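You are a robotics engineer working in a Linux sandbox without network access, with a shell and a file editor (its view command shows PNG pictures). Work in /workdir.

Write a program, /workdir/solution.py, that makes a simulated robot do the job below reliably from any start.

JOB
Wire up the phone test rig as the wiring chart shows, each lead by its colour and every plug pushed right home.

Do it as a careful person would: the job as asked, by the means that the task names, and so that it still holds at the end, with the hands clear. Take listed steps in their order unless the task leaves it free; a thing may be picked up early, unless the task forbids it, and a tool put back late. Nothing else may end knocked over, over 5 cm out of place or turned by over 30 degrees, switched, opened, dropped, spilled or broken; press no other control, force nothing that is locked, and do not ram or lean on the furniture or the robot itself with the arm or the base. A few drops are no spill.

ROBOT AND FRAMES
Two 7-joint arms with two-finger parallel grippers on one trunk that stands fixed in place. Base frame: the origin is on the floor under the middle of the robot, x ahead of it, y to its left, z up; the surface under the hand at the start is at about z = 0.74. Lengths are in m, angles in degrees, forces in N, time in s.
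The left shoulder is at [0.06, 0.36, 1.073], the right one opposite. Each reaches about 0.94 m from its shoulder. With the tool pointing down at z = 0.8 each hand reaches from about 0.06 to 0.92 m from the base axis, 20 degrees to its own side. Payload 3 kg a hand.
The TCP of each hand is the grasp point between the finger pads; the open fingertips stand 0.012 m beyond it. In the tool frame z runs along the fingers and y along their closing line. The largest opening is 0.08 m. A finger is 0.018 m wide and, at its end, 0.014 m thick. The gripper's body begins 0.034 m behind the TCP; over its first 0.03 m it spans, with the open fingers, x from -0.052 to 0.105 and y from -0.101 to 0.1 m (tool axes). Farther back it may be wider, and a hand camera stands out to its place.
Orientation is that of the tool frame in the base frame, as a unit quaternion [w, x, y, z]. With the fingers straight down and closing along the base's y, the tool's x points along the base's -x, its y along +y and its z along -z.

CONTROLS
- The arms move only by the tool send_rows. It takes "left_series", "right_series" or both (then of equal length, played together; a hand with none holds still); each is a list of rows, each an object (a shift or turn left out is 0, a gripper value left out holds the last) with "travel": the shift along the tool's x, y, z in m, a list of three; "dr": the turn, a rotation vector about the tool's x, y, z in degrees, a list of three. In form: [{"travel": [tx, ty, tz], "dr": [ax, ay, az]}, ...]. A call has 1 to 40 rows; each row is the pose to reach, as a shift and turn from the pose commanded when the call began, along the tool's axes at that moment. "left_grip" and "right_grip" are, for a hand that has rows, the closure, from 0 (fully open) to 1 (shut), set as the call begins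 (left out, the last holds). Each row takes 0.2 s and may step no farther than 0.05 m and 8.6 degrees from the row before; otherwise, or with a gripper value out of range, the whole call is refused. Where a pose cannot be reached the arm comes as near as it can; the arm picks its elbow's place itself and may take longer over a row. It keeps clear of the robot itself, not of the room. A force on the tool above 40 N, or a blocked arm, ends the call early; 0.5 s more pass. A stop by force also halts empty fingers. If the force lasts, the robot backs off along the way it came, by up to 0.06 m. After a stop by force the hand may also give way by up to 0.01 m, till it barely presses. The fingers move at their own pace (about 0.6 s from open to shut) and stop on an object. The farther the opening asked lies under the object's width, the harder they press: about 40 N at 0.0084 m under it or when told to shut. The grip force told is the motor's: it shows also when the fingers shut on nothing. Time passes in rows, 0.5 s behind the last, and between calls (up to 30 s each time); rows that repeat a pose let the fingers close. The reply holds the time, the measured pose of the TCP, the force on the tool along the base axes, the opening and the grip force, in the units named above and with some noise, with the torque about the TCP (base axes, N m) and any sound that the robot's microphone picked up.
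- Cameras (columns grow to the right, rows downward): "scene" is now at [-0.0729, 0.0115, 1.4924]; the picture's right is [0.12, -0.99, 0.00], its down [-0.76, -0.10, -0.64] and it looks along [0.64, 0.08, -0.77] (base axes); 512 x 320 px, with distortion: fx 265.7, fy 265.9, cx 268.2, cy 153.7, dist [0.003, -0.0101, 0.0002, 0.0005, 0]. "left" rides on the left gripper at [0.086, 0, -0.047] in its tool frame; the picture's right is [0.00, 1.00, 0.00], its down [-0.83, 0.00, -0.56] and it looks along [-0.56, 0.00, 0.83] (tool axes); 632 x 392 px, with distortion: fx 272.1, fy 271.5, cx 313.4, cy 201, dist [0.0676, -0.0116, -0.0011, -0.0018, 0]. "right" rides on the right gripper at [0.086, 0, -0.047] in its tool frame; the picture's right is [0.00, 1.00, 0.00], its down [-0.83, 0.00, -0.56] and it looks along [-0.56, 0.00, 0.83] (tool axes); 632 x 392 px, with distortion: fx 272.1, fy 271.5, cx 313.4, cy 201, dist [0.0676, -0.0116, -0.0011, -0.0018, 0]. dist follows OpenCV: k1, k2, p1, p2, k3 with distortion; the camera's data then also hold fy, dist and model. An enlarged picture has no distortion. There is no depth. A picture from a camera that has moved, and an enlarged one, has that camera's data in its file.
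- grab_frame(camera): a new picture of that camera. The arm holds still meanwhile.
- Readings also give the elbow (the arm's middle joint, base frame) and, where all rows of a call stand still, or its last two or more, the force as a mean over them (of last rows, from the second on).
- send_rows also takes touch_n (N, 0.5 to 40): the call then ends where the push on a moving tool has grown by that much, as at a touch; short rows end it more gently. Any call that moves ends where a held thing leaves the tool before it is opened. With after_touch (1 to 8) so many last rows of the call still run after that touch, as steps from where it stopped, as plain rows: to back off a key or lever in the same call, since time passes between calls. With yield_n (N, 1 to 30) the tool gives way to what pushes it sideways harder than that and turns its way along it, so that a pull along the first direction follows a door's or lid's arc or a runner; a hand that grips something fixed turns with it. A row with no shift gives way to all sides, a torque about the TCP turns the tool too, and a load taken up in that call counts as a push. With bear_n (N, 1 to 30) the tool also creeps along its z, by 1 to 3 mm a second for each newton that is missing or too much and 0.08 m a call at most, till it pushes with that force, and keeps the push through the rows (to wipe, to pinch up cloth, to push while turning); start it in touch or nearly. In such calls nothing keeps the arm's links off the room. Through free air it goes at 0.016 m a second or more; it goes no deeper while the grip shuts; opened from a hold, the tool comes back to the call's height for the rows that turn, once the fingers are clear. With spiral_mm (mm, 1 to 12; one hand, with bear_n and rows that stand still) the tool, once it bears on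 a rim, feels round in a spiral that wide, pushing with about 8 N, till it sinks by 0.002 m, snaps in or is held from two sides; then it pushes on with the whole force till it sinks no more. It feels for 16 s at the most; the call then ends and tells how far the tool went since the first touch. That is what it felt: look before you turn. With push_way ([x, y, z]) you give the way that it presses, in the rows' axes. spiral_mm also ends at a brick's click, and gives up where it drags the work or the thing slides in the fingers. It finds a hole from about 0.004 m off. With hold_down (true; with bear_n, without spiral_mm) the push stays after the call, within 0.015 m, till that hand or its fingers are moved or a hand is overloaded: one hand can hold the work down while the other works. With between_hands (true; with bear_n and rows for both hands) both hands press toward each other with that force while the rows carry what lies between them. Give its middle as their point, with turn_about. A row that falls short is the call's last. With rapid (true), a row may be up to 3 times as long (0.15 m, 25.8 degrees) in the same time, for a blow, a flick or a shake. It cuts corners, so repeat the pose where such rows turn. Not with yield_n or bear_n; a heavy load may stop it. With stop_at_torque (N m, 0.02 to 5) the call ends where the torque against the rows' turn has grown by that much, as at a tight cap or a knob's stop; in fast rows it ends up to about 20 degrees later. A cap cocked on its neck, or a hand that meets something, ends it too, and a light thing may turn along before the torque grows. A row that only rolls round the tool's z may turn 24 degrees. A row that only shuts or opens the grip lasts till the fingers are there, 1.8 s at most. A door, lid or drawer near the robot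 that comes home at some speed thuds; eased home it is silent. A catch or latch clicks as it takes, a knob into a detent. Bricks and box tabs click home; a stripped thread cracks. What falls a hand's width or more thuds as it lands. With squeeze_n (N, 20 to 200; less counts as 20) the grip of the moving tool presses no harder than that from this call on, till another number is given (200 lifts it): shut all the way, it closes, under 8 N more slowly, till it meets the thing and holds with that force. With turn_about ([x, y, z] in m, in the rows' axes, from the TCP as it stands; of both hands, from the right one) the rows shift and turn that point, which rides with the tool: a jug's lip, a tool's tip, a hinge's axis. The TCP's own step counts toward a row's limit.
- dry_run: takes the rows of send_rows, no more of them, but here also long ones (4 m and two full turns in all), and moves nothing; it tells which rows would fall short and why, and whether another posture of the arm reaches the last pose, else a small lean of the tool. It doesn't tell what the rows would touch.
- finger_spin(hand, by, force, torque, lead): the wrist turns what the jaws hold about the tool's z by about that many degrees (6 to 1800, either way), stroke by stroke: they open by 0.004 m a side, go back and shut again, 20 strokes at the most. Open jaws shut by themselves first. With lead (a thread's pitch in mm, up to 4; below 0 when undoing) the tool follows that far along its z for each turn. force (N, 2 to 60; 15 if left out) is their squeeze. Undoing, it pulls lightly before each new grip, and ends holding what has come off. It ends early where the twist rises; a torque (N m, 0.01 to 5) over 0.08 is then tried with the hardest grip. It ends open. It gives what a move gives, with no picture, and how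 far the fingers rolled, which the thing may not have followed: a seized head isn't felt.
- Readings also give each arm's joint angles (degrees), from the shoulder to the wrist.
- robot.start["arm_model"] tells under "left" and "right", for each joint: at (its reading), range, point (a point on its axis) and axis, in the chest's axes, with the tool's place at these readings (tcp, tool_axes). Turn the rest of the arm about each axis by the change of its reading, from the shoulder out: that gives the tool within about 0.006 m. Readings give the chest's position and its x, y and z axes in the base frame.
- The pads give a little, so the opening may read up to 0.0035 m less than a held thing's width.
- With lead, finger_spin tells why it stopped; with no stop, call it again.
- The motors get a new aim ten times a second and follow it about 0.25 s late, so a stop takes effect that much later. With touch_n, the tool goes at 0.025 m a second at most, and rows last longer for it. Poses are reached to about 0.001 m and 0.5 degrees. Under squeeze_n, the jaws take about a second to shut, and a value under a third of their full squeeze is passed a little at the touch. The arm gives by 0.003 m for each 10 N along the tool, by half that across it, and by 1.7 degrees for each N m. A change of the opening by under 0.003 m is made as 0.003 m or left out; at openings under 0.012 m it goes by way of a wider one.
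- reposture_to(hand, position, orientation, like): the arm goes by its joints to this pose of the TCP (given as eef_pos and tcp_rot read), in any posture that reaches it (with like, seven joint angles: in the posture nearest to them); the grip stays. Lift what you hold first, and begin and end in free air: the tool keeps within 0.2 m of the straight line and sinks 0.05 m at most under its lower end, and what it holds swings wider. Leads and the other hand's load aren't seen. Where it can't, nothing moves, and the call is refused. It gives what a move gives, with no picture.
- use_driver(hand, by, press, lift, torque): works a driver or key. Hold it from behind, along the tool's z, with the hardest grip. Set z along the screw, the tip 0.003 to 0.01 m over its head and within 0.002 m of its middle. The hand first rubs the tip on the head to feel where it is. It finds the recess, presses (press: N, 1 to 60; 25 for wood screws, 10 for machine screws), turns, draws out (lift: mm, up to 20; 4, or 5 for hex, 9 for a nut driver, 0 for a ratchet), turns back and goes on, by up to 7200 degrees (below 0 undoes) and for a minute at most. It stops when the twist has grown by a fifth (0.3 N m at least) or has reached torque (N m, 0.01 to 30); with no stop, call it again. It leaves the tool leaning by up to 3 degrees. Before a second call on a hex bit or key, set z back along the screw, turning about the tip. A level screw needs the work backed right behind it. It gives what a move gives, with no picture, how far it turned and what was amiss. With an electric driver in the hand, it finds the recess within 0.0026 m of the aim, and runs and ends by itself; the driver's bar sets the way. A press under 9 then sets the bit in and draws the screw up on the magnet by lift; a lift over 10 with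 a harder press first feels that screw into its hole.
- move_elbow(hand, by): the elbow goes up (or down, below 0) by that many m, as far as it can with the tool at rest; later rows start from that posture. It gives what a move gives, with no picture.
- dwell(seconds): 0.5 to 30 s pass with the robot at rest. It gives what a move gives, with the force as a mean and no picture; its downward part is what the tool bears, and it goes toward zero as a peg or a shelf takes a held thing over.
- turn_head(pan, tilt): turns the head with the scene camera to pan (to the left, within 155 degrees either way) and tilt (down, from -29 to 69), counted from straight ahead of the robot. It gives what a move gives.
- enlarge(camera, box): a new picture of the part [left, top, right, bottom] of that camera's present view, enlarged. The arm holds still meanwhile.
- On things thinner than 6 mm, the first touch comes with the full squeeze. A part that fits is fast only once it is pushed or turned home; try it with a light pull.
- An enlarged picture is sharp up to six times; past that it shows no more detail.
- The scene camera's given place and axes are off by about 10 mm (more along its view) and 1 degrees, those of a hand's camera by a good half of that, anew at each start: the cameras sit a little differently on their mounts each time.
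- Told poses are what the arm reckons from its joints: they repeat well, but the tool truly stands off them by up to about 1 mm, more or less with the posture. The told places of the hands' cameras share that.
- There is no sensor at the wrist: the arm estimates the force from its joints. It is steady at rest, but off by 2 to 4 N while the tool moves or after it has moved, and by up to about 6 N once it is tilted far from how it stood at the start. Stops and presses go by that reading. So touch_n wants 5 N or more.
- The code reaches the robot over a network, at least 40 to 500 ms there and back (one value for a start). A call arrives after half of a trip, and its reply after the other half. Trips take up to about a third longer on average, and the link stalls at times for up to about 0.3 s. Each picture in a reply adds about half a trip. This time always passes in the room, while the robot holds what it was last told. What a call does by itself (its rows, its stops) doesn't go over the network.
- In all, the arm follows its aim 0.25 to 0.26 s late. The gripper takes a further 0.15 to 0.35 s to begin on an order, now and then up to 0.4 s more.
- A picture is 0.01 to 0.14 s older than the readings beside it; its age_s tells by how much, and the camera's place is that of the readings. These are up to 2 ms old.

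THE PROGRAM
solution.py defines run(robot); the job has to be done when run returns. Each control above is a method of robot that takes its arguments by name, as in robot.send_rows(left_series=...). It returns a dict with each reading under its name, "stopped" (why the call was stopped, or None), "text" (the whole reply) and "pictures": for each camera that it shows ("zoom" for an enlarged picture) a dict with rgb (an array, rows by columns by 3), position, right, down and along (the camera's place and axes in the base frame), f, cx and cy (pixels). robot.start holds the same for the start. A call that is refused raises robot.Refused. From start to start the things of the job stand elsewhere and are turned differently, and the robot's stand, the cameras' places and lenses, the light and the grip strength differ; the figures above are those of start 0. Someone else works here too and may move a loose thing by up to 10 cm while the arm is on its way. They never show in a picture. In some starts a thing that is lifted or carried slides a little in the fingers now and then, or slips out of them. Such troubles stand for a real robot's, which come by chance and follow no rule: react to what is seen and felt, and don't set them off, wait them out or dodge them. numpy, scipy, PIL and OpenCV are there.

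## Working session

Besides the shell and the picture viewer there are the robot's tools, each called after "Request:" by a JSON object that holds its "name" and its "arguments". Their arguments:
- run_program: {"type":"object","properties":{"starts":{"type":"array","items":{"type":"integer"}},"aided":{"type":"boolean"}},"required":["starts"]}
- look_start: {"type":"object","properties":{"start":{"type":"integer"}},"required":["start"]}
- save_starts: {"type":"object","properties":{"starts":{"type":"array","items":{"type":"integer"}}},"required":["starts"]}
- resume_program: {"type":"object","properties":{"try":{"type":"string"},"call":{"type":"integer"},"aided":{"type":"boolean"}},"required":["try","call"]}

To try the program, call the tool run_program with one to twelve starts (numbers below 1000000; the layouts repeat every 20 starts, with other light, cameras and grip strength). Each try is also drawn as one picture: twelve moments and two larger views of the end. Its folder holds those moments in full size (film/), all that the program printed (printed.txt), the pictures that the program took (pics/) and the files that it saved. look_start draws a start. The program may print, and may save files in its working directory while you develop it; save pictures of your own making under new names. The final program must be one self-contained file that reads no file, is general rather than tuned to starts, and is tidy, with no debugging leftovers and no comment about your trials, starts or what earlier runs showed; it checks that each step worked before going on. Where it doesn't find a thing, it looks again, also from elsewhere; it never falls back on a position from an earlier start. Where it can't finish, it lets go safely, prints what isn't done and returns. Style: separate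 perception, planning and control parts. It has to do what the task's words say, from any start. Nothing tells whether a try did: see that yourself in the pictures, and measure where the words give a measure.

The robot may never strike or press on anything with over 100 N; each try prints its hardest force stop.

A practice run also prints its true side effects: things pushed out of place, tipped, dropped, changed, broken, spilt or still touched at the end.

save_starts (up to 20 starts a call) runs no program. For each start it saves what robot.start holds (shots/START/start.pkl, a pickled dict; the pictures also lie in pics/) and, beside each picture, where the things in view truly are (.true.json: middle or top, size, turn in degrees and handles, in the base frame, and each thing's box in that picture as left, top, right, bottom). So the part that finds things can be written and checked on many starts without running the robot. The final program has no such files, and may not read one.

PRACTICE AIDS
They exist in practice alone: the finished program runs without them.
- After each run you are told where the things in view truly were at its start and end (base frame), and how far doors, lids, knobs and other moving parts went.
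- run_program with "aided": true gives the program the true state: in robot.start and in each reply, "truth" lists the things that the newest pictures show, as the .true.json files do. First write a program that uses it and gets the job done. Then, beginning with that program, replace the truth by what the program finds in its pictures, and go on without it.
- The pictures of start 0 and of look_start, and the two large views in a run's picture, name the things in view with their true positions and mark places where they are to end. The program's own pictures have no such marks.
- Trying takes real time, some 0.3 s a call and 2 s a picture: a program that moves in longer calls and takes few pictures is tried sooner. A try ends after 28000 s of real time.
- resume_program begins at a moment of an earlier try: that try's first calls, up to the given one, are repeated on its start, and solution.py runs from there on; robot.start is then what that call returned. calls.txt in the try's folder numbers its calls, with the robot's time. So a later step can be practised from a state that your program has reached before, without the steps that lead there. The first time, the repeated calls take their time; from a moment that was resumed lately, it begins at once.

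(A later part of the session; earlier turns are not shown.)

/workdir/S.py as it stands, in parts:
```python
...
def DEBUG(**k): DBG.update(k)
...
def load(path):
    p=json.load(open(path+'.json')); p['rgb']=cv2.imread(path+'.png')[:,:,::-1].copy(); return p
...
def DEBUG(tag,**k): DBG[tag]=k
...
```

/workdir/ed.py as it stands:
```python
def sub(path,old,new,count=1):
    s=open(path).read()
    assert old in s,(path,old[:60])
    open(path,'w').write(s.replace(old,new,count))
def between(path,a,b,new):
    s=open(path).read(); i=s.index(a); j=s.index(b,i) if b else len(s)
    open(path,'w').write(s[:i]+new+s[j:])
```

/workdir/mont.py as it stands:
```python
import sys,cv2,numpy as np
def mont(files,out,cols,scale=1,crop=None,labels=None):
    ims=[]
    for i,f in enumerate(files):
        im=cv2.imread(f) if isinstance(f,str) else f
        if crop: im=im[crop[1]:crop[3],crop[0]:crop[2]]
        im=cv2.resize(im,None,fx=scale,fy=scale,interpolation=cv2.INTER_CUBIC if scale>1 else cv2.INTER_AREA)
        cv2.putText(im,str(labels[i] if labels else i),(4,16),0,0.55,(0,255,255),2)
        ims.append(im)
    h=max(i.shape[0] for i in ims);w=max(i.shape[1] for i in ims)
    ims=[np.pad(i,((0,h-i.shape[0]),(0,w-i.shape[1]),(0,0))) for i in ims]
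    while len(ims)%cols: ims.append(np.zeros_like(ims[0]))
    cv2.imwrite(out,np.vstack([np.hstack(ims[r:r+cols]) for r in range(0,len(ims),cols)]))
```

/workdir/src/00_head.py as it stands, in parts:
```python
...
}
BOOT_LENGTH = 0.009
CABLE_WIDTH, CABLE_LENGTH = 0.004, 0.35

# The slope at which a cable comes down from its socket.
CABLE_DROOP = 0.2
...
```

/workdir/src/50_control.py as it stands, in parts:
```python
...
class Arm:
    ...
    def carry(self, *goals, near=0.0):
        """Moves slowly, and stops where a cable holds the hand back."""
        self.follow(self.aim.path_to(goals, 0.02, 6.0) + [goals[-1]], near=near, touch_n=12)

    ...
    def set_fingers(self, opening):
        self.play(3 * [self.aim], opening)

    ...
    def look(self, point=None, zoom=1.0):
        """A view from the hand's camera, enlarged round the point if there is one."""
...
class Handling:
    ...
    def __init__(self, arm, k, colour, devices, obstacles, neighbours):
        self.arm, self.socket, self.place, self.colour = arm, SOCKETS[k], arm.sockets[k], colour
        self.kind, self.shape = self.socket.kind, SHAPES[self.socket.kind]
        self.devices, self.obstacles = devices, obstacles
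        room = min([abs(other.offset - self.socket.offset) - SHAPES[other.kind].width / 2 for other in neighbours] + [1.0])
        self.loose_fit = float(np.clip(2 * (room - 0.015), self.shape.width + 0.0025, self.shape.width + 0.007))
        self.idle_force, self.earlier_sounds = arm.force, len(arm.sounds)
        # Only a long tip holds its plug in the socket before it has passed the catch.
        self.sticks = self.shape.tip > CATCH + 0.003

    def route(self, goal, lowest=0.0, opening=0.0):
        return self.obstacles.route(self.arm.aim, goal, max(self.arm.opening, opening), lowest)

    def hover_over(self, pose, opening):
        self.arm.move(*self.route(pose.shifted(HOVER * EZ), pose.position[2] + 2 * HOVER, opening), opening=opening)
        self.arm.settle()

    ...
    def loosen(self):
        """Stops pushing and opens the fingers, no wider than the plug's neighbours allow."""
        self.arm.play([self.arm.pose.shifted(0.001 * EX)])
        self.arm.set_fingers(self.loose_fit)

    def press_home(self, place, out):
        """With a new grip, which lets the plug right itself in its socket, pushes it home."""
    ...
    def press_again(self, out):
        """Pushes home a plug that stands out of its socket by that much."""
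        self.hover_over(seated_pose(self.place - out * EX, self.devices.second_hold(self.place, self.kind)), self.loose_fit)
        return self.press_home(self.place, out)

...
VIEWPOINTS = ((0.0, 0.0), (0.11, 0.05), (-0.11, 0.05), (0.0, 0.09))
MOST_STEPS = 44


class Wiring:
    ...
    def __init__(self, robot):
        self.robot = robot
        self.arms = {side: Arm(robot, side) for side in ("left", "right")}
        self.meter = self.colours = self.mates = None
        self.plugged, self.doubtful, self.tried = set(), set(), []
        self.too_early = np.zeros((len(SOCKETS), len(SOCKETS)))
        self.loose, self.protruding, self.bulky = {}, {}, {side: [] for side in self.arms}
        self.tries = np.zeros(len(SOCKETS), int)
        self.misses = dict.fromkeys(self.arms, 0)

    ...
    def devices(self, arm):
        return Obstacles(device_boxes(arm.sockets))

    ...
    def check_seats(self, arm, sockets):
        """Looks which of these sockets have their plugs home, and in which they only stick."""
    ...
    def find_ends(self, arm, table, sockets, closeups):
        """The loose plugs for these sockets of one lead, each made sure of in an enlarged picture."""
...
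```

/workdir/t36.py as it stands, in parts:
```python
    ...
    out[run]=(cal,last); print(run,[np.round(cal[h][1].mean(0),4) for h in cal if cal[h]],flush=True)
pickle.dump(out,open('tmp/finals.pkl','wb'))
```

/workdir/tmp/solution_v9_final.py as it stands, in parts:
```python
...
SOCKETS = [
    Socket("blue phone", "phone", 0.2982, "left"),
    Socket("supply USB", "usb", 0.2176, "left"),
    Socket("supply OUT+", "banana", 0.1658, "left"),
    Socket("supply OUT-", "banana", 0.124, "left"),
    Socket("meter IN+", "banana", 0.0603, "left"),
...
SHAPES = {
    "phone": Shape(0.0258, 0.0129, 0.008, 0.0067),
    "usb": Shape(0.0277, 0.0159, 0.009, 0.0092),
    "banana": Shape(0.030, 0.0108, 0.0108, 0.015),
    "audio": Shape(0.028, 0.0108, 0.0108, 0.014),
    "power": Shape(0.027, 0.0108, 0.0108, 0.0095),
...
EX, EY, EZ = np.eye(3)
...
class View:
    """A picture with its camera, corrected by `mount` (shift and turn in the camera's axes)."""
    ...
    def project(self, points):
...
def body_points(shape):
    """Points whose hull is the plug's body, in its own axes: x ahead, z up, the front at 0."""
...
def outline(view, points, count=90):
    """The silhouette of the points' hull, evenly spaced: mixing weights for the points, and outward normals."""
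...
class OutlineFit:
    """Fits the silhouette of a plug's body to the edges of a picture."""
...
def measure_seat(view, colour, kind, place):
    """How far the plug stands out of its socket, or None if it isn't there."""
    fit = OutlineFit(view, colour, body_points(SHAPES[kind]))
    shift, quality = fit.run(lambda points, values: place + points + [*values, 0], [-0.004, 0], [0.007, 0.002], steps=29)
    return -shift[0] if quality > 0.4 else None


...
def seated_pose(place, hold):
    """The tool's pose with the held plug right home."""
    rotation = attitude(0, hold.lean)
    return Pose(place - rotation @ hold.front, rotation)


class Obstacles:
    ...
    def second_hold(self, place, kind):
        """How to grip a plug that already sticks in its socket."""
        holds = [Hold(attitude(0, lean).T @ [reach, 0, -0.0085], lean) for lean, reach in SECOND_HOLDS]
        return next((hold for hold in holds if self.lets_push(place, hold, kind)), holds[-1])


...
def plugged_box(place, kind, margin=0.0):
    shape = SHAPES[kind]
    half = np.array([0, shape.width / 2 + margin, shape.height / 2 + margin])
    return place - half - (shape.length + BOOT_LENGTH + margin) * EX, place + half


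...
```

```bash
cd /workdir && cat > t37.py <<'EOF'
from S import *
import sys
F=pickle.load(open('tmp/finals.pkl','rb'))
cols=['blue','blue','red','black','red','black','white','yellow','white','green','green','yellow']
def variant(view,colour,kind,place,mode):
    pts=body_points(SHAPES[kind])
    fit=OutlineFit(view,colour,pts)
    if mode=='clip':
        f=lambda p,v: place+p+[min(v[0],0.0028),v[1],0]
        s,q=fit.run(f,[-0.004,0],[0.007,0.002],steps=29); return -min(s[0],.0028),q
    s,q=fit.run(lambda p,v: place+p+[*v,0],[-0.005,0],[0.0065,0.002],steps=29)
    return -s[0],q
for mode in sys.argv[1:]:
    T=[]
    for run,(cal,last) in F.items():
        o=[]
        for k,f in enumerate(last):
            mount,places=cal[SOCKETS[k].hand]
            v=View(load(f),mount)
            if mode=='cur':
                r=measure_seat(v,cols[k],SOCKETS[k].kind,places[k]); o.append(np.nan if r is None else 1000*r)
            else: o.append(1000*variant(v,cols[k],SOCKETS[k].kind,places[k],mode)[0])
        o=np.array(o); med=[np.nanmedian(o[:6]),np.nanmedian(o[6:])]; r=o-np.repeat(med,6); T.append(r)
        print(run[5:],' '.join(f'{x:4.1f}' for x in r),'| %.1f %.1f'%tuple(med))
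    T=np.array(T); print(mode,'median',np.round(np.nanmedian(T,0),2)); print('mad',np.round(1.48*np.nanmedian(abs(T-np.nanmedian(T,0)),0),2))
EOF
time python3 t37.py cur
```

```text
019_start21  0.1  0.5 -0.2 -0.1 -0.1  0.1  0.3  0.1  0.2 -0.1 -0.3 -0.6 | -1.2 -0.4
019_start23  0.1  0.1 -0.4 -0.3 -0.1  0.2  0.1 -0.1  0.1  0.1 -0.3 -0.3 | -0.9 -1.4
019_start24  0.7  0.6 -0.1 -0.1 -0.2  0.1  0.2  0.1  0.3 -0.1 -0.1 -0.2 | -0.9 -1.1
019_start25  0.6  0.5 -0.3 -0.2  0.0 -0.0  0.1 -0.1  0.4  0.0 -0.0 -0.0 | -1.4 -0.6
019_start26  0.2  0.6 -0.2 -0.2 -0.1  0.1  0.2 -0.1  0.1  0.1 -0.1 -0.2 | -1.2 -0.2
019_start27 -4.6  0.2 -0.3 -0.2  0.2  0.4  0.5  0.0  0.1 -0.0 -0.3 -0.6 | -0.5 -0.9
019_start30 -0.0  0.3 -0.3 -0.1  0.0  0.0  0.1  0.7  0.0 -0.0 -0.2 -0.2 | -0.6 -0.5
019_start31  0.8  0.7 -0.1 -0.1 -0.0  0.0  0.1  0.0  0.2 -0.0 -0.1 -0.1 | -1.5 -1.1
019_start32  0.5  0.6 -0.3 -0.2 -0.1  0.1  0.4 -0.1  0.2  0.1 -0.3 -0.6 | -1.4 -0.9
019_start33  0.9  0.9  0.0 -0.1 -0.0 -0.1  0.7 -0.1  0.3  0.1 -0.1 -0.2 | -1.2 -0.9
019_start37  0.5  0.7 -0.1 -0.1 -0.1  0.1  0.1 -0.1  0.1  0.1 -0.1 -0.3 | -0.5 -1.6
019_start38  0.2  0.2 -0.4 -0.3 -0.1  0.1  0.0  0.0  0.4 -0.1 -0.2  0.0 | -0.8 -0.6
020_start20  0.3  0.7 -0.2 -0.2 -0.0  0.0 -0.0  0.2  0.0 -0.0 -0.1  0.1 | -1.4 -1.0
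020_start22  0.7  0.6 -0.1 -0.2 -0.0  0.0  0.3  0.1  0.2 -0.1 -0.6 -0.7 | -1.1 -1.6
020_start28  0.0  0.5 -0.4 -0.2 -0.0  0.2 -0.1  0.2  0.2  0.1 -0.2 -0.2 | -0.6 -0.7
020_start29  0.3  0.6 -0.3 -0.3 -0.1  0.1  0.0 -0.1  0.3  0.2 -0.0 -0.0 | -1.1 -1.4
020_start34 -3.9  0.8 -0.0 -0.0  0.0  0.2  0.0  0.1  0.4  0.0 -0.1 -0.1 | -1.5 -1.0
020_start35 -0.3  0.6 -0.2  0.0 -0.0  0.3  0.2 -0.1  0.0  0.0 -0.0 -0.0 | -1.8 -0.9
020_start36  0.0  0.2 -0.4 -0.3 -0.0  0.1  0.2 -0.3  0.2  0.2 -0.2 -0.2 | -1.5 -0.9
020_start39  0.4  0.7 -0.2 -0.2 -0.1  0.1  0.0 -0.2  0.3  0.0 -0.1 -0.0 | -2.3 -0.9
020_start50  0.4  0.7 -0.3 -0.2 -0.1  0.1 -0.1  0.4  0.2  0.1 -0.2 -0.3 | -1.5 -1.1
020_start53  0.8  0.9 -0.0 -0.1 -0.1  0.0  0.0  0.1  0.1 -0.0 -0.1 -0.1 | -1.7 -0.5
020_start58  0.2  0.1 -0.5 -0.3 -0.1  0.2  0.0  0.7  0.3 -0.0 -0.1 -0.1 | -1.2 -0.7
023_start60 -4.0  0.8 -0.0 -0.1  0.0  0.2  0.0  0.0  0.3 -0.0 -0.3 -0.4 | -0.7 -0.7
023_start61  0.5  0.7 -0.3 -0.2 -0.0  0.0  0.3  0.1  0.2 -0.1 -0.2 -0.5 | -1.0 -0.9
023_start62  0.6  0.5 -0.2 -0.1 -0.1  0.1  0.0  0.1  0.1 -0.0 -0.0 -0.0 | -1.2 -1.0
023_start64  0.2  0.9 -0.4 -0.2 -0.1  0.1  0.3  1.3  0.1 -0.1 -0.2 -0.2 | -0.2 -1.3
023_start65  0.5  0.3 -0.3 -0.2 -0.1  0.1  0.5 -0.0  0.4  0.0 -0.2 -0.2 | -1.2 -0.7
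023_start67 -4.2  0.6 -0.1 -0.0  0.0  0.3  0.3 -0.1  0.3  0.1 -0.1 -0.5 | -1.2 -0.9
023_start68 -4.3  0.4 -0.1 -0.0  0.0  0.2  0.1  0.3  0.2 -0.1 -0.1 -0.4 | -1.0 -0.9
023_start69 -4.1  0.7 -0.2  0.0  0.0 -0.0 -0.1 -0.0  0.1  0.1 -0.1  0.0 | -1.1 -1.0
023_start70  0.2  0.6 -0.2 -0.1 -0.1  0.1  0.2  0.0  0.0 -0.0 -0.2 -0.2 | -0.2 -0.9
023_start73  0.1  0.3 -0.3 -0.2 -0.1  0.1 -0.3 -0.5  0.1  0.1  0.0  0.0 | -1.2 -1.0
023_start75  0.4  0.4 -0.3 -0.2 -0.1  0.1  0.4 -0.3  0.2  0.2 -0.2 -0.2 | -1.3 -1.2
023_start78  0.7  0.6 -0.3 -0.1 -0.1  0.1  0.1  0.6  0.0 -0.0 -0.2 -0.6 | -1.7 -0.6
cur median [ 0.24  0.57 -0.25 -0.16 -0.06  0.08  0.1   0.02  0.18  0.   -0.14 -0.19]
mad [0.38 0.16 0.13 0.12 0.07 0.07 0.18 0.17 0.12 0.09 0.11 0.23]
real	0m9.232s
user	0m7.973s
sys	0m1.083s
```

```bash
cd /workdir && cat > t38.py <<'EOF'
from S import *
F=pickle.load(open('tmp/finals.pkl','rb'))
cols=['blue','blue','red','black','red','black','white','yellow','white','green','green','yellow']
ims=[]
for run,k in (('runs/023_start61',0),('runs/023_start61',1),('runs/023_start61',2),('runs/023_start61',7),('runs/023_start64',7)):
    cal,last=F[run]; mount,places=cal[SOCKETS[k].hand]; v=View(load(last[k]),mount)
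    pts=body_points(SHAPES[SOCKETS[k].kind]); fit=OutlineFit(v,cols[k],pts)
    s,q=fit.run(lambda p,x: places[k]+p+[*x,0],[-0.004,0],[0.007,0.002],steps=29)
    c=v.project(places[k]-0.013*EX).astype(int)
    im=cv2.resize(v.rgb[:,:,::-1],None,fx=3,fy=3,interpolation=cv2.INTER_CUBIC)
    w,n=outline(v,places[k]+pts+[*s,0])
    for p in v.project(w@(places[k]+pts+[*s,0])): cv2.circle(im,(int((p[0]*3+1)*8),int((p[1]*3+1)*8)),8,(255,0,255),-1,cv2.LINE_AA,3)
    ims.append(im[3*c[1]-270:3*c[1]+270,3*c[0]-135:3*c[0]+135]); print(k,s,q)
cv2.imwrite('tmp/b.png',np.hstack(ims))
EOF
python3 t38.py
```

```text
0 [0.0005 0.0001] 0.8001381158828735
1 [ 0.0003 -0.0004] 0.8695931562988125
2 [ 0.0012 -0.0003] 0.8457607404747788
7 [0.0008 0.0009] 0.8163429334990833
7 [-0.0001 -0.0009] 0.5967897866210159
```

View /workdir/tmp/b.png

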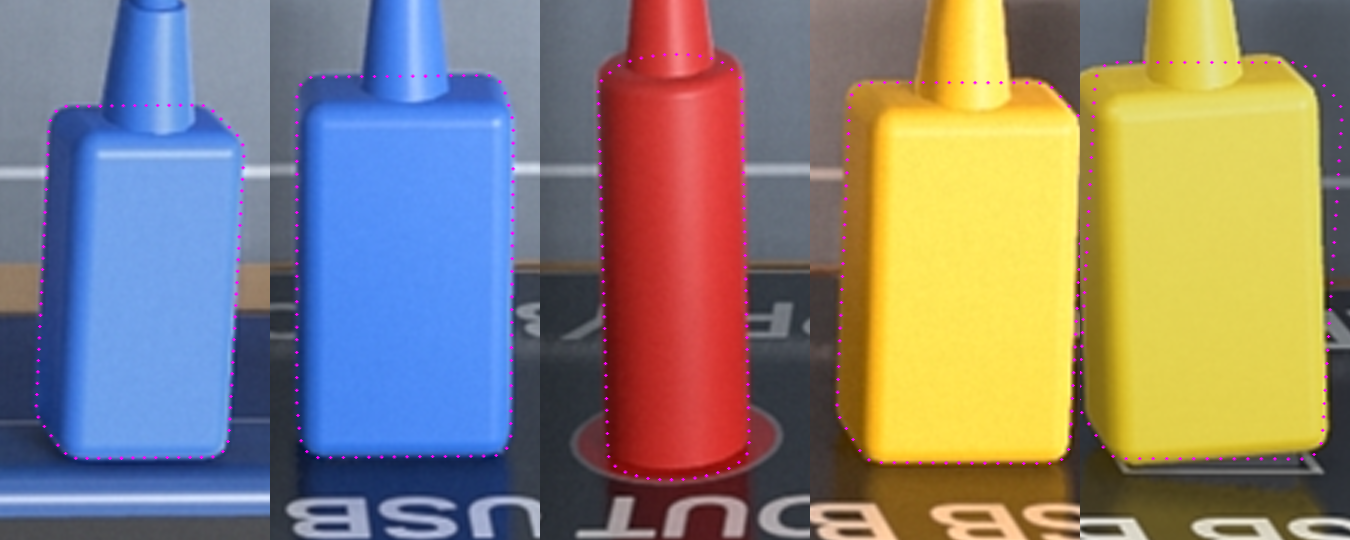

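```bash
cd /workdir && grep -n -A8 "def measure_seat" src/30_leads.py && grep -n -A16 "def check_seats" src/50_control.py && grep -n -A32 "def serve" src/50_control.py && grep -n -A36 "    def run(self)" src/50_control.py
```

```text
299:def measure_seat(view, colour, kind, place):
300-    """How far the plug stands out of its socket, or None if it isn't there."""
301-    fit = OutlineFit(view, colour, body_points(SHAPES[kind]))
302-    shift, quality = fit.run(lambda points, values: place + points + [*values, 0], [-0.004, 0], [0.007, 0.002], steps=29)
303-    DEBUG("seat", colour=colour, kind=kind, shift=shift * 1000, q=quality)
304-    return -shift[0] if quality > 0.4 else None
305-
306-
307-# How a plug sits in the fingers: its front in the tool's axes, and the tool's lean at which it is level.
466:    def check_seats(self, arm, sockets):
467-        """Looks which of these sockets have their plugs home, and in which they only stick."""
468-        for k in sockets:
469-            out = measure_seat(arm.look(arm.sockets[k] - 0.015 * EX, 5), self.colours[k], SOCKETS[k].kind, arm.sockets[k])
470-            self.plugged.discard(k)
471-            self.protruding.pop(k, None)
472-            if out is not None and out < 0.0013:
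473-                self.plugged.add(k)
474-                self.doubtful.discard(k)
475-            elif out is not None:
476-                self.protruding[k] = out
477-
478-    def find_ends(self, arm, table, sockets, closeups):
479-        """The loose plugs for these sockets of one lead, each made sure of in an enlarged picture."""
480-        colour, kinds, finds = self.colours[sockets[0]], [SOCKETS[k].kind for k in sockets], []
481-        guesses = distinct([plug for kind in dict.fromkeys(kinds) for plug in table.find_plugs(colour, kind)])
482-        for guess in guesses[:len(sockets) + 2]:
551:    def serve(self, arm, k):
552-        """One step towards getting this socket its plug."""
553-        self.tries[k] += 1
554-        neighbours = [SOCKETS[n] for n in self.in_sockets() - {k}]
555-        handling = Handling(arm, k, self.colours[k], self.devices(arm), self.obstacles(arm, k), neighbours)
556-        if k in self.protruding:
557-            DEBUG("STEP", k=k, shift=None, again=1)
558-            home = handling.press_again(self.protruding.pop(k))
559-        elif k in self.loose:
560-            plug, planner = self.look_closely(arm, k)
561-            mate = self.mates[k]
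562-            step = planner.next_step(plug, arm.sockets[k], self.plug_of(arm, mate), np.sign(k - mate))
563-            DEBUG("STEP", k=k, shift=step and step.way and step.way[-1].position, grasp=step and tuple(np.round([*step.grasp[1:6], step.grasp.cost], 3)), entry=step and step.grasp.entry, draw=step and np.linalg.norm(step.grasp.draw), bl=step and step.grasp.blockers, at=plug.front)
564-            if step is None:
565-                raise Mishap(f"the {self.colours[k]} lead can't be reached")
566-            arm.take_posture(step.posture)
567-            self.tried.append(step)
568-            if step.way:
569-                handling.shift(plug, step)
570-                return
571-            self.doubtful.add(k)
572-            home = handling.plug_in(plug, step)
573-        else:
574-            self.misses[arm.side] += 1
575-            raise Mishap(f"the plug for the {SOCKETS[k].name} socket wasn't found")
576-        if home:
577-            self.plugged.add(k)
578-            self.doubtful.discard(k)
579-            self.misses[arm.side] = 0
580-        handling.rise()
581-
582-    def let_go(self, arm):
583-        """Stops pressing and opens the fingers a little."""
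592:    def run(self):
593-        for arm in self.arms.values():
594-            self.park(arm)
595-        self.study_scene()
596-        for side in ("right", "left"):
597-            arm = self.change_to(arm, side)
598-            self.calibrate(arm)
599-            self.survey(arm)
600-        for count in range(MOST_STEPS):
601-            try:
602-                if len(self.plugged) == len(SOCKETS):
603-                    for side in sorted(self.arms, key=lambda side: side != arm.side):
604-                        arm = self.change_to(arm, side)
605-                        self.look_down(arm)
606-                        self.check_seats(arm, self.sockets_of(arm))
607-                    if len(self.plugged) == len(SOCKETS):
608-                        break
609-                if count:
610-                    self.survey(arm)
611-                wanted = self.ranking(arm)
612-                if wanted and SOCKETS[wanted[0]].hand != arm.side:
613-                    arm = self.change_to(arm, SOCKETS[wanted[0]].hand)
614-                    self.survey(arm)
615-                    wanted = [k for k in self.ranking(arm) if k in self.sockets_of(arm)]
616-                if wanted:
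617-                    self.serve(arm, wanted[0])
618-            except Mishap as mishap:
619-                print(f"Going on from a new look: {mishap}.")
620-                DEBUG("MISHAP", what=str(mishap))
621-                self.let_go(arm)
622-        self.park(arm)
623-
624-
625-def run(robot):
626-    wiring = Wiring(robot)
627-    try:
628-        wiring.run()
```

```bash
cd /workdir && python3 - <<'EOF'
from ed import *
l='src/30_leads.py'; c='src/50_control.py'; h='src/00_head.py'
between(l,'def measure_seat(','# How a plug sits in the fingers','''def measure_seat(view, colour, kind, place):
    """How far the plug stands out of its socket, or None if it isn't there."""
    fit, home = OutlineFit(view, colour, body_points(SHAPES[kind])), place + SUNK.get(kind, 0.0) * EX
    fits = [fit.run(lambda points, values: home + points + [*values, 0], [-out, 0], [0.0022, 0.002], steps=19)
            for out in (0.0, 0.003, 0.006, 0.009)]
    shift, quality = max(fits, key=lambda found: found[1])
    DEBUG("seat", colour=colour, kind=kind, shift=shift * 1000, q=quality)
    return -shift[0] if quality > 0.4 else None


''')
sub(h,'''BOOT_LENGTH = 0.009
''','''BOOT_LENGTH = 0.009
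''')
sub(h,'''# The slope at which''','''# How far the body of a round plug sinks into its socket's face when it is home.
SUNK = {"banana": 0.0007, "audio": 0.0002, "power": 0.0003}

# The slope at which''')
between(c,'    def check_seats(','    def find_ends(','''    def check_seats(self, arm, sockets):
        """Looks which of these sockets have their plugs home, and in which they only stick.

        A row of plugs shows a much finer gap, as each can be compared with the rest. That earns a plug two more pushes.
        """
        outs = {k: measure_seat(arm.look(arm.sockets[k] - 0.015 * EX, 5), self.colours[k], SOCKETS[k].kind, arm.sockets[k])
                for k in sockets}
        row = [out for out in outs.values() if out is not None]
        fine = min(np.median(row) + FINE_GAP, PLAIN_GAP) if len(row) > 4 else PLAIN_GAP
        for k, out in outs.items():
            self.plugged.discard(k)
            self.protruding.pop(k, None)
            if out is not None and out < (fine if self.pushes[k] < 2 else PLAIN_GAP):
                self.plugged.add(k)
                self.doubtful.discard(k)
            elif out is not None:
                self.protruding[k] = out

''')
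sub(c,'''MOST_STEPS = 44
''','''MOST_STEPS = 48

# The least gap behind which a plug isn't home: as measured by itself, and against the other plugs.
PLAIN_GAP, FINE_GAP = 0.0013, 0.0005
''')
sub(c,'''        self.tries = np.zeros(len(SOCKETS), int)
''','''        self.tries, self.pushes = np.zeros((2, len(SOCKETS)), int)
''')
sub(c,'''            home = handling.press_again(self.protruding.pop(k))
''','''            self.pushes[k] += 1
            self.doubtful.add(k)
            home = handling.press_again(self.protruding.pop(k))
''')
between(c,'        room = min([abs(other.offset','        self.idle_force, self.earlier_sounds','''        self.room = min([abs(other.offset - self.socket.offset) - SHAPES[other.kind].width / 2 for other in neighbours] + [1.0])
''')
sub(c,'''    def route(self, goal, lowest=0.0, opening=0.0):''','''    def loose_fit(self, play):
        """The opening that leaves the plug in its socket this much play, as far as its neighbours allow."""
        return float(np.clip(2 * (self.room - 0.015), self.shape.width + 0.0025, self.shape.width + play))

    def route(self, goal, lowest=0.0, opening=0.0):''')
sub(c,'''        """Stops pushing and opens the fingers, no wider than the plug's neighbours allow."""''','''        """Stops pushing and opens the fingers a little."""''')
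sub(c,'self.arm.set_fingers(self.loose_fit)','self.arm.set_fingers(self.loose_fit(0.007))')
between(c,'        self.hover_over(seated_pose(self.place - out * EX','        return self.press_home(self.place, out)','''        pose = seated_pose(self.place - out * EX, self.devices.second_hold(self.place, self.kind))
        self.hover_over(pose, self.loose_fit(0.012))
        self.arm.carry(pose, near=0.002)
''')
sub(c,'''        """Stops pressing and opens the fingers a little."""
        arm.aim = arm.pose''','''        """After a mishap, stops pressing and lets go of what the fingers may hold."""
        arm.aim = arm.pose''')
EOF
grep -n "loose_fit" src/*.py; time python3 t37.py cur
```

```text
src/50_control.py:156:    def loose_fit(self, play):
src/50_control.py:309:        self.arm.set_fingers(self.loose_fit(0.007))
src/50_control.py:340:        self.hover_over(pose, self.loose_fit(0.012))
019_start21 -0.4 -0.1 -0.0  0.0  0.2  0.3  0.2  0.0  0.2  0.0 -0.2 -0.3 | -0.6 -0.4
019_start23 -0.4 -0.3 -0.2  0.7  0.2  0.5  0.1 -0.1  0.0  0.3 -0.2 -0.0 | -0.5 -1.4
019_start24  0.1  0.0 -0.0 -0.0 -0.1  0.1  0.1 -0.1  0.1  0.0 -0.0 -0.1 | -0.3 -0.9
019_start25  0.0 -0.1 -0.1 -0.0  0.2  0.2 -0.1 -0.3  0.3  0.0 -0.0  0.1 | -0.8 -0.5
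019_start26 -0.3 -0.0 -0.1  0.0  0.2  0.3  0.0 -0.2  0.0  0.2 -0.1 -0.0 | -0.6 -0.1
019_start27 -0.6 -0.2 -0.1  0.1  0.4  0.7  0.4 -0.0  0.0  0.1 -0.3 -0.3 | -0.1 -0.9
019_start30 -0.4 -0.1 -0.1  0.1  0.2  0.4 -0.1  0.6 -0.1  0.0 -0.0  0.1 | -0.2 -0.4
019_start31  0.2 -0.0 -0.1  0.9 -0.1  0.0 -0.0 -0.2  0.1  0.0 -0.0  0.3 | -0.8 -0.9
019_start32 -0.1 -0.1 -0.2  0.9  0.1  0.2  0.4 -0.2  0.1  0.2 -0.1 -0.3 | -0.8 -0.9
019_start33  0.1  0.2 -0.1  0.7 -0.2 -0.2  0.5 -0.2 -0.0  0.1 -0.2  0.0 | -0.4 -0.8
019_start37 -0.1  0.0  0.1 -0.0 -0.0  0.2  0.0 -0.1  0.1  0.2 -0.1 -0.0 | 0.1 -1.5
019_start38 -0.2 -0.1 -0.2  0.9  0.1  0.3 -0.0 -0.0  0.3  0.0 -0.1  0.3 | -0.4 -0.6
020_start20 -0.3  0.1 -0.1 -0.1  0.1  0.2 -0.2 -0.0 -0.1  0.0  0.0  0.1 | -0.8 -0.8
020_start22  0.1 -0.0 -0.1  0.7 -0.1  0.0  0.1  0.1  0.2 -0.1 -0.6 -0.6 | -0.5 -1.5
020_start28 -0.4  0.0 -0.0 -0.0  0.2  0.4 -0.3  0.1  0.1  0.2 -0.2 -0.1 | -0.1 -0.5
020_start29 -0.2 -0.0 -0.1  0.9  0.0  0.2 -0.1 -0.2  0.2  0.2 -0.1  0.1 | -0.6 -1.2
020_start34 -0.2  0.1  0.0 -0.0 -0.0  0.2 -0.0 -0.0  0.3  0.2 -0.0  0.0 | -0.8 -1.0
020_start35 -0.9 -0.0 -0.1  0.0  0.1  0.4  0.0 -0.3 -0.1  0.1 -0.0  0.2 | -1.2 -0.7
020_start36 -0.4 -0.1 -0.1  0.1  0.2  0.4  0.0 -0.3 -0.0  0.3 -0.1  0.1 | -1.0 -0.7
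020_start39 -0.2  0.1 -0.2 -0.1  0.1  0.2 -0.2 -0.2  0.1  0.1 -0.1  0.2 | -1.7 -0.7
020_start50 -0.2  0.1 -0.1  0.0 -0.0  0.2 -0.2  0.3  0.1  0.2 -0.1 -0.2 | -1.0 -1.0
020_start53  0.1  0.2 -0.0 -0.0 -0.1  0.0 -0.1  0.0  0.0  0.0 -0.0 -0.0 | -1.0 -0.4
020_start58 -0.2 -0.3 -0.2  0.9  0.2  0.5 -0.1  0.5  0.1  0.1 -0.1 -0.1 | -0.7 -0.6
023_start60 -0.2  0.0 -0.0 -0.1  0.0  0.1  0.0 -0.0  0.3  0.2 -0.2 -0.1 | -0.1 -0.6
023_start61 -0.2  0.1 -0.1 -0.1  0.1  0.2  0.1  0.0  0.1 -0.0 -0.2 -0.3 | -0.4 -0.8
023_start62  0.0 -0.1 -0.2  0.8 -0.0  0.1 -0.1  0.0  0.0 -0.0 -0.0  0.0 | -0.5 -0.9
023_start64 -0.3  0.4 -0.2 -0.1  0.1  0.3  0.1  1.2  0.0 -0.1 -0.2 -0.0 | 0.3 -1.1
023_start65 -0.1 -0.3 -0.1  0.7  0.1  0.2  0.3 -0.2  0.2  0.1 -0.1 -0.1 | -0.6 -0.5
023_start67 -0.3 -0.1 -0.0  0.0  0.2  0.3  0.2 -0.2  0.1  0.2 -0.1 -0.3 | -0.7 -0.7
023_start68 -0.3 -0.1 -0.0  0.0  0.3  0.4 -0.0  0.2  0.1  0.0 -0.1 -0.1 | -0.4 -0.8
023_start69 -0.2  0.0  0.0 -0.0 -0.0  0.1 -0.2 -0.2  0.0  0.2 -0.0  0.2 | -0.4 -0.9
023_start70 -0.4  0.0 -0.1 -0.0  0.1  0.2  0.1  0.0 -0.0  0.2 -0.1 -0.1 | 0.3 -0.8
023_start73 -0.5 -0.2 -0.2  0.8  0.2  0.3 -0.5 -0.7 -0.0  0.1  0.0  0.2 | -0.6 -0.8
023_start75 -0.1 -0.2 -0.0  0.9  0.0  0.2  0.3 -0.6  0.1  0.2 -0.3 -0.1 | -0.8 -1.0
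023_start78  0.1 -0.1 -0.1 -0.0  0.0  0.2  0.2  0.6 -0.0  0.0 -0.2 -0.4 | -1.1 -0.6
cur median [-0.22 -0.05 -0.08  0.04  0.06  0.2   0.02 -0.04  0.08  0.09 -0.1  -0.04]
mad [0.23 0.1  0.06 0.13 0.13 0.1  0.18 0.21 0.1  0.12 0.1  0.16]
real	0m12.115s
user	0m10.631s
sys	0m1.340s
```

```bash
cd /workdir && python3 - <<'EOF'
from ed import *
l='src/30_leads.py'
sub(l,'''    fit, home = OutlineFit(view, colour, body_points(SHAPES[kind])), place + SUNK.get(kind, 0.0) * EX
    fits = [fit.run(lambda points, values: home + points''','''    shape = SHAPES[kind]
    fit = OutlineFit(view, colour, body_points(shape._replace(length=shape.length - SUNK.get(kind, 0.0))))
    fits = [fit.run(lambda points, values: place + points''')
EOF
python3 t37.py cur
```

```text
019_start21  0.1  0.5 -0.2 -0.3 -0.1  0.1  0.3  0.1  0.2 -0.1 -0.2 -0.4 | -1.2 -0.4
019_start23 -0.0  0.0 -0.6  0.5 -0.3  1.0  0.1 -0.1  0.1  0.1 -0.3 -0.4 | -0.9 -1.4
019_start24  0.7  0.7 -0.1 -0.1 -0.1  0.1  0.2  0.0  0.2 -0.1 -0.0 -0.3 | -0.9 -1.0
019_start25  0.3  0.2 -0.5  0.6 -0.3 -0.2  0.0 -0.1  0.4 -0.0 -0.1  0.1 | -1.1 -0.6
019_start26  0.3  0.6 -0.2 -0.1 -0.1  0.1  0.1 -0.1  0.1  0.2 -0.1 -0.2 | -1.3 -0.2
019_start27 -0.2  0.2 -0.4 -0.2  0.2  0.4  0.4  0.0  0.1 -0.0 -0.5 -0.5 | -0.5 -0.9
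019_start30  0.1  0.4 -0.2 -0.1 -0.1  0.1  0.0  0.7  0.0 -0.0 -0.1 -0.0 | -0.7 -0.5
019_start31  0.9  0.7 -0.1 -0.0 -0.1  0.0  0.0 -0.1  0.1 -0.0 -0.1  0.1 | -1.6 -1.0
019_start32  0.3  0.3 -0.6  0.6 -0.3 -0.3  0.4 -0.1  0.2  0.1 -0.2 -0.6 | -1.1 -1.0
019_start33  0.5  0.5 -0.5  0.6 -0.6 -0.5  0.7 -0.1  0.1  0.1 -0.2 -0.2 | -0.8 -0.9
019_start37  0.5  0.6 -0.1 -0.1 -0.1  0.1  0.1 -0.1  0.1  0.1 -0.2 -0.3 | -0.6 -1.6
019_start38  0.1  0.2 -0.6  0.7 -0.3 -0.1 -0.0  0.0  0.4 -0.1 -0.1  0.0 | -0.8 -0.6
020_start20  0.2  0.6 -0.3 -0.2 -0.1  0.1 -0.1  0.1  0.0  0.0 -0.0  0.0 | -1.4 -0.9
020_start22  0.5  0.3 -0.5  0.6 -0.4 -0.3  0.2  0.1  0.2 -0.1 -0.6 -0.7 | -0.9 -1.5
020_start28  0.0  0.5 -0.4  0.7 -0.1 -0.0 -0.2  0.2  0.2  0.2 -0.2 -0.2 | -0.6 -0.6
020_start29  0.2  0.4 -0.4  0.6 -0.3 -0.2 -0.1 -0.2  0.2  0.1 -0.3  0.1 | -1.0 -1.2
020_start34  0.4  0.7 -0.2 -0.1 -0.0  0.0  0.0  0.0  0.4 -0.0 -0.2 -0.3 | -1.5 -1.0
020_start35 -0.4  0.4 -0.4  0.8 -0.1  0.1  0.1 -0.2  0.0  0.0 -0.2 -0.0 | -1.7 -0.8
020_start36 -0.0  0.3 -0.5  0.8 -0.3  0.0  0.1 -0.2  0.1  0.2 -0.1 -0.1 | -1.4 -0.9
020_start39 -0.1  0.1  0.5  0.2 -0.6 -0.5 -0.0 -0.1  0.3  0.0 -0.1  0.0 | -1.8 -0.8
020_start50  0.5  0.7 -0.2 -0.1 -0.1  0.1 -0.1  0.4  0.1  0.1 -0.2 -0.4 | -1.6 -1.0
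020_start53  0.8  1.0 -0.0 -0.0 -0.2  0.0  0.0  0.2  0.2 -0.0 -0.1 -0.1 | -1.7 -0.5
020_start58  0.0 -0.0 -0.7  0.5 -0.3  1.1  0.0  0.6  0.3 -0.0 -0.1 -0.1 | -1.0 -0.7
023_start60  0.5  0.7 -0.1 -0.2 -0.1  0.1  0.0 -0.0  0.3  0.1 -0.4 -0.4 | -0.7 -0.6
023_start61  0.2  0.5 -0.5  0.6 -0.3 -0.2  0.2  0.1  0.2 -0.1 -0.2 -0.6 | -0.8 -0.9
023_start62  0.4  0.3 -0.5  0.7 -0.4 -0.3  0.0  0.1  0.1 -0.0 -0.0 -0.0 | -0.9 -1.0
023_start64  0.1  0.7 -0.5  0.5 -0.3 -0.1  0.2  1.3  0.2 -0.2 -0.3 -0.3 | -0.1 -1.2
023_start65  0.3  0.1 -0.5  0.6 -0.3 -0.1  0.5 -0.0  0.4  0.0 -0.2 -0.1 | -1.0 -0.7
023_start67  0.2  0.4 -0.2 -0.2 -0.1  0.1  0.3 -0.1  0.2  0.1 -0.2 -0.6 | -1.1 -0.8
023_start68  0.3  0.4 -0.2 -0.2 -0.1  0.1  0.0  0.2  0.2 -0.0 -0.2 -0.4 | -1.0 -0.9
023_start69  0.2  0.5 -0.4  0.8 -0.3 -0.2 -0.1 -0.1  0.1  0.1 -0.1  0.1 | -0.9 -1.0
023_start70  0.2  0.6 -0.2 -0.2 -0.1  0.1  0.1  0.0  0.0 -0.0 -0.3 -0.3 | -0.3 -0.9
023_start73 -0.0  0.2 -0.6  0.7 -0.2  0.0 -0.3 -0.6  0.1  0.0  0.0 -0.0 | -1.1 -0.9
023_start75  0.3  0.2 -0.4  0.6 -0.3 -0.2  0.4 -0.4  0.2  0.3 -0.3 -0.2 | -1.1 -1.2
023_start78  0.8  0.6 -0.2 -0.1 -0.1  0.1  0.2  0.7  0.0 -0.0 -0.2 -0.7 | -1.7 -0.7
cur median [ 0.23  0.44 -0.37  0.47 -0.17  0.03  0.07  0.    0.16  0.02 -0.18 -0.19]
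mad [0.3  0.3  0.21 0.47 0.16 0.13 0.16 0.17 0.12 0.11 0.11 0.26]
```

```bash
cd /workdir && python3 - <<'EOF'
from ed import *
l='src/30_leads.py'
between(l,'def measure_seat(','    DEBUG("seat"','''def measure_seat(view, colour, kind, place):
    """How far the plug stands out of its socket, or None if it isn't there."""
    fit, home = OutlineFit(view, colour, body_points(SHAPES[kind])), place + SUNK.get(kind, 0.0) * EX
    shift, quality = fit.run(lambda points, values: home + points + [*values, 0], [-0.0045, 0], [0.0055, 0.002], steps=29)
''')
EOF
python3 t37.py cur; cat > t39.py <<'EOF'
from S import *
F=pickle.load(open('tmp/finals.pkl','rb'))
cols=['blue','blue','red','black','red','black','white','yellow','white','green','green','yellow']
D=[]
for run,(cal,last) in F.items():
    for k,f in enumerate(last):
        mount,places=cal[SOCKETS[k].hand]; v=View(load(f),mount)
        o=[measure_seat(v,cols[k],SOCKETS[k].kind,places[k]+d*EX) for d in (0,0.002,0.005,0.008)]
        e=np.array([np.nan if x is None else x for x in o])-[0,0.002,0.005,0.008]; e=1000*(e-e[0])
        if not (abs(e)<1).all(): print(run,k,np.round(e,1))
EOF
python3 t39.py | tail -60
```

```text
019_start21 -0.3 -0.1  0.0 -0.0  0.2  0.3  0.1  0.0 -0.0  0.0 -0.2 -0.5 | -0.7 -0.3
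019_start23 -0.2 -0.1 -0.0  0.0  0.2  0.5  0.1 -0.1  0.0  0.3 -0.1 -0.0 | -0.7 -1.4
019_start24  0.0  0.1 -0.1 -0.0 -0.1  0.2  0.0 -0.0  0.1 -0.0  0.1 -0.0 | -0.3 -0.9
019_start25  0.1 -0.1 -0.1 -0.1  0.1  0.2 -0.1 -0.4  0.3  0.1 -0.1  0.1 | -0.8 -0.4
019_start26 -0.3 -0.1 -0.1  0.1  0.1  0.2  0.0 -0.2  0.0  0.2 -0.0 -0.1 | -0.6 -0.1
019_start27 -0.6 -0.2 -0.1  0.1  0.5  0.8  0.4 -0.0  0.0  0.1 -0.3 -0.3 | -0.1 -0.9
019_start30 -0.4 -0.1 -0.0  0.0  0.3  0.3 -0.0  0.7 -0.1  0.1 -0.0  0.0 | -0.2 -0.4
019_start31  0.2  0.0 -0.0 -0.0 -0.1  0.0 -0.0 -0.2  0.1  0.0 -0.1  0.1 | -0.8 -1.0
019_start32  0.0 -0.0 -0.1 -0.0  0.0  0.2  0.2 -0.1  0.2  0.1 -0.3 -0.3 | -0.9 -0.9
019_start33  0.2  0.2  0.0 -0.1 -0.0 -0.2  0.5 -0.3  0.0  0.1 -0.0 -0.1 | -0.5 -0.8
019_start37 -0.1  0.0 -0.0  0.0 -0.0  0.1 -0.0 -0.1  0.0  0.2 -0.1  0.0 | 0.1 -1.5
019_start38 -0.1 -0.1 -0.1  0.1  0.2  0.4 -0.0 -0.0  0.4  0.0 -0.1  0.2 | -0.5 -0.6
020_start20 -0.3  0.1 -0.1 -0.1  0.1  0.2 -0.3  0.0 -0.2  0.0 -0.0  0.1 | -0.7 -0.8
020_start22  0.1 -0.1 -0.1 -0.1  0.1  0.1  0.2  0.0  0.2 -0.0 -0.5 -0.5 | -0.5 -1.5
020_start28 -0.5  0.0 -0.2 -0.0  0.1  0.3 -0.2  0.2  0.1  0.2 -0.2 -0.1 | -0.1 -0.6
020_start29 -0.1  0.0 -0.1 -0.0  0.1  0.2 -0.2 -0.3  0.1  0.2 -0.0  0.0 | -0.6 -1.2
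020_start34 -0.2  0.0 -0.0 -0.0  0.0  0.2 -0.1  0.0  0.3  0.1 -0.0 -0.0 | -0.8 -0.9
020_start35 -0.9 -0.0 -0.1  0.0  0.2  0.5  0.0 -0.3 -0.1  0.1 -0.0  0.2 | -1.3 -0.7
020_start36 -0.4 -0.1 -0.1  0.1  0.2  0.4 -0.0 -0.4 -0.0  0.2  0.0  0.0 | -1.0 -0.7
020_start39 -0.4 -0.0  1.6 -0.2  3.7  0.0 -0.1 -0.3  0.1  0.2 -0.1  0.2 | -1.5 -0.7
020_start50 -0.2  0.1 -0.2 -0.0  0.0  0.3 -0.1  0.3  0.1  0.2 -0.1 -0.1 | -1.0 -1.0
020_start53  0.1  0.1 -0.1 -0.1 -0.2  0.1 -0.1  0.1  0.0 -0.0 -0.0  0.1 | -1.0 -0.4
020_start58 -0.1 -0.2 -0.1  0.1  0.3  0.6 -0.2  0.4  0.1 -0.0 -0.1  0.0 | -0.9 -0.5
023_start60 -0.1  0.1 -0.1 -0.1  0.1  0.2 -0.0  0.0  0.4  0.1 -0.2 -0.1 | -0.1 -0.6
023_start61 -0.2  0.1 -0.1 -0.1  0.1  0.1  0.3  0.0  0.1 -0.0 -0.1 -0.3 | -0.4 -0.8
023_start62  0.0 -0.2 -0.1 -0.0  0.0  0.2 -0.1 -0.1 -0.1  0.1  0.1  0.1 | -0.5 -0.8
023_start64 -0.3  0.3 -0.1 -0.1  0.1  0.3  0.2  1.3  0.0 -0.0 -0.2 -0.0 | 0.3 -1.2
023_start65  0.1 -0.2 -0.1 -0.1  0.1  0.2  0.3 -0.2  0.2  0.1 -0.1 -0.1 | -0.7 -0.5
023_start67 -0.3 -0.1 -0.1  0.1  0.1  0.3  0.2 -0.1  0.1  0.2 -0.1 -0.2 | -0.6 -0.8
023_start68 -0.3 -0.2  0.0 -0.0  0.2  0.3 -0.0  0.1  0.0  0.0 -0.1 -0.1 | -0.5 -0.8
023_start69 -0.2  0.0 -0.1 -0.0  0.1  0.1 -0.2 -0.1  0.0  0.2 -0.0  0.2 | -0.5 -0.9
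023_start70 -0.4 -0.1 -0.1  0.1  0.1  0.3  0.1  0.1 -0.1  0.1 -0.2 -0.1 | 0.3 -0.8
023_start73 -0.4 -0.1 -0.1  0.1  0.3  0.3 -0.5 -0.7 -0.0  0.1  0.0  0.2 | -0.7 -0.8
023_start75 -0.0 -0.1 -0.0  0.0  0.1  0.3  0.3 -0.6  0.0  0.2 -0.3 -0.0 | -0.8 -1.0
023_start78  0.1 -0.0 -0.2 -0.0  0.0  0.2  0.1  0.6 -0.1  0.1 -0.2 -0.4 | -1.1 -0.6
cur median [-0.18 -0.05 -0.07 -0.02  0.09  0.25 -0.02 -0.03  0.05  0.1  -0.09 -0.04]
mad [0.26 0.12 0.05 0.07 0.11 0.12 0.2  0.21 0.08 0.1  0.1  0.14]
runs/019_start21 0 [ 0.  -0.1 -0.1 -4.5]
runs/019_start26 0 [ 0.   0.   0.1 -4.4]
runs/019_start27 0 [ 0.   0.   0.  -4.3]
runs/019_start30 0 [ 0.   0.   0.  -4.4]
runs/019_start33 0 [ 0.  -0.  -0.  -4.4]
runs/019_start37 0 [ 0.   0.  -0.1 -4.6]
runs/019_start37 3 [ 0.  -0.1  0.  -3.3]
runs/020_start28 0 [ 0.   0.1  0.1 -4.5]
runs/020_start29 0 [ 0.  -0.1 -0.1 -4.6]
runs/020_start34 0 [ 0.   0.1 -0.  -4.6]
runs/020_start39 0 [ 0.  -0.   0.  -4.5]
runs/020_start39 2 [ 0. -2. -2. -2.]
runs/020_start39 4 [ 0.  -3.8 -3.8 -3.8]
runs/020_start50 0 [ 0.   0.   0.  -4.3]
runs/020_start53 0 [ 0.  -0.  -0.  -4.5]
runs/023_start60 0 [ 0.   0.1  0.  -4.6]
runs/023_start61 0 [ 0.   0.1  0.  -4.5]
runs/023_start64 1 [ 0.   0.1  0.  -4. ]
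runs/023_start64 3 [ 0.  -0.1 -0.  -3.3]
runs/023_start67 0 [ 0.  -0.1  0.  -4.5]
runs/023_start68 0 [ 0.  -0.  -0.1 -4.6]
runs/023_start69 0 [ 0.   0.1  0.  -4.6]
runs/023_start70 0 [ 0.   0.1 -0.  -4.5]
runs/023_start73 0 [ 0.   0.  -0.  -4.4]
runs/023_start75 0 [ 0.  -0.   0.  -4.5]
```

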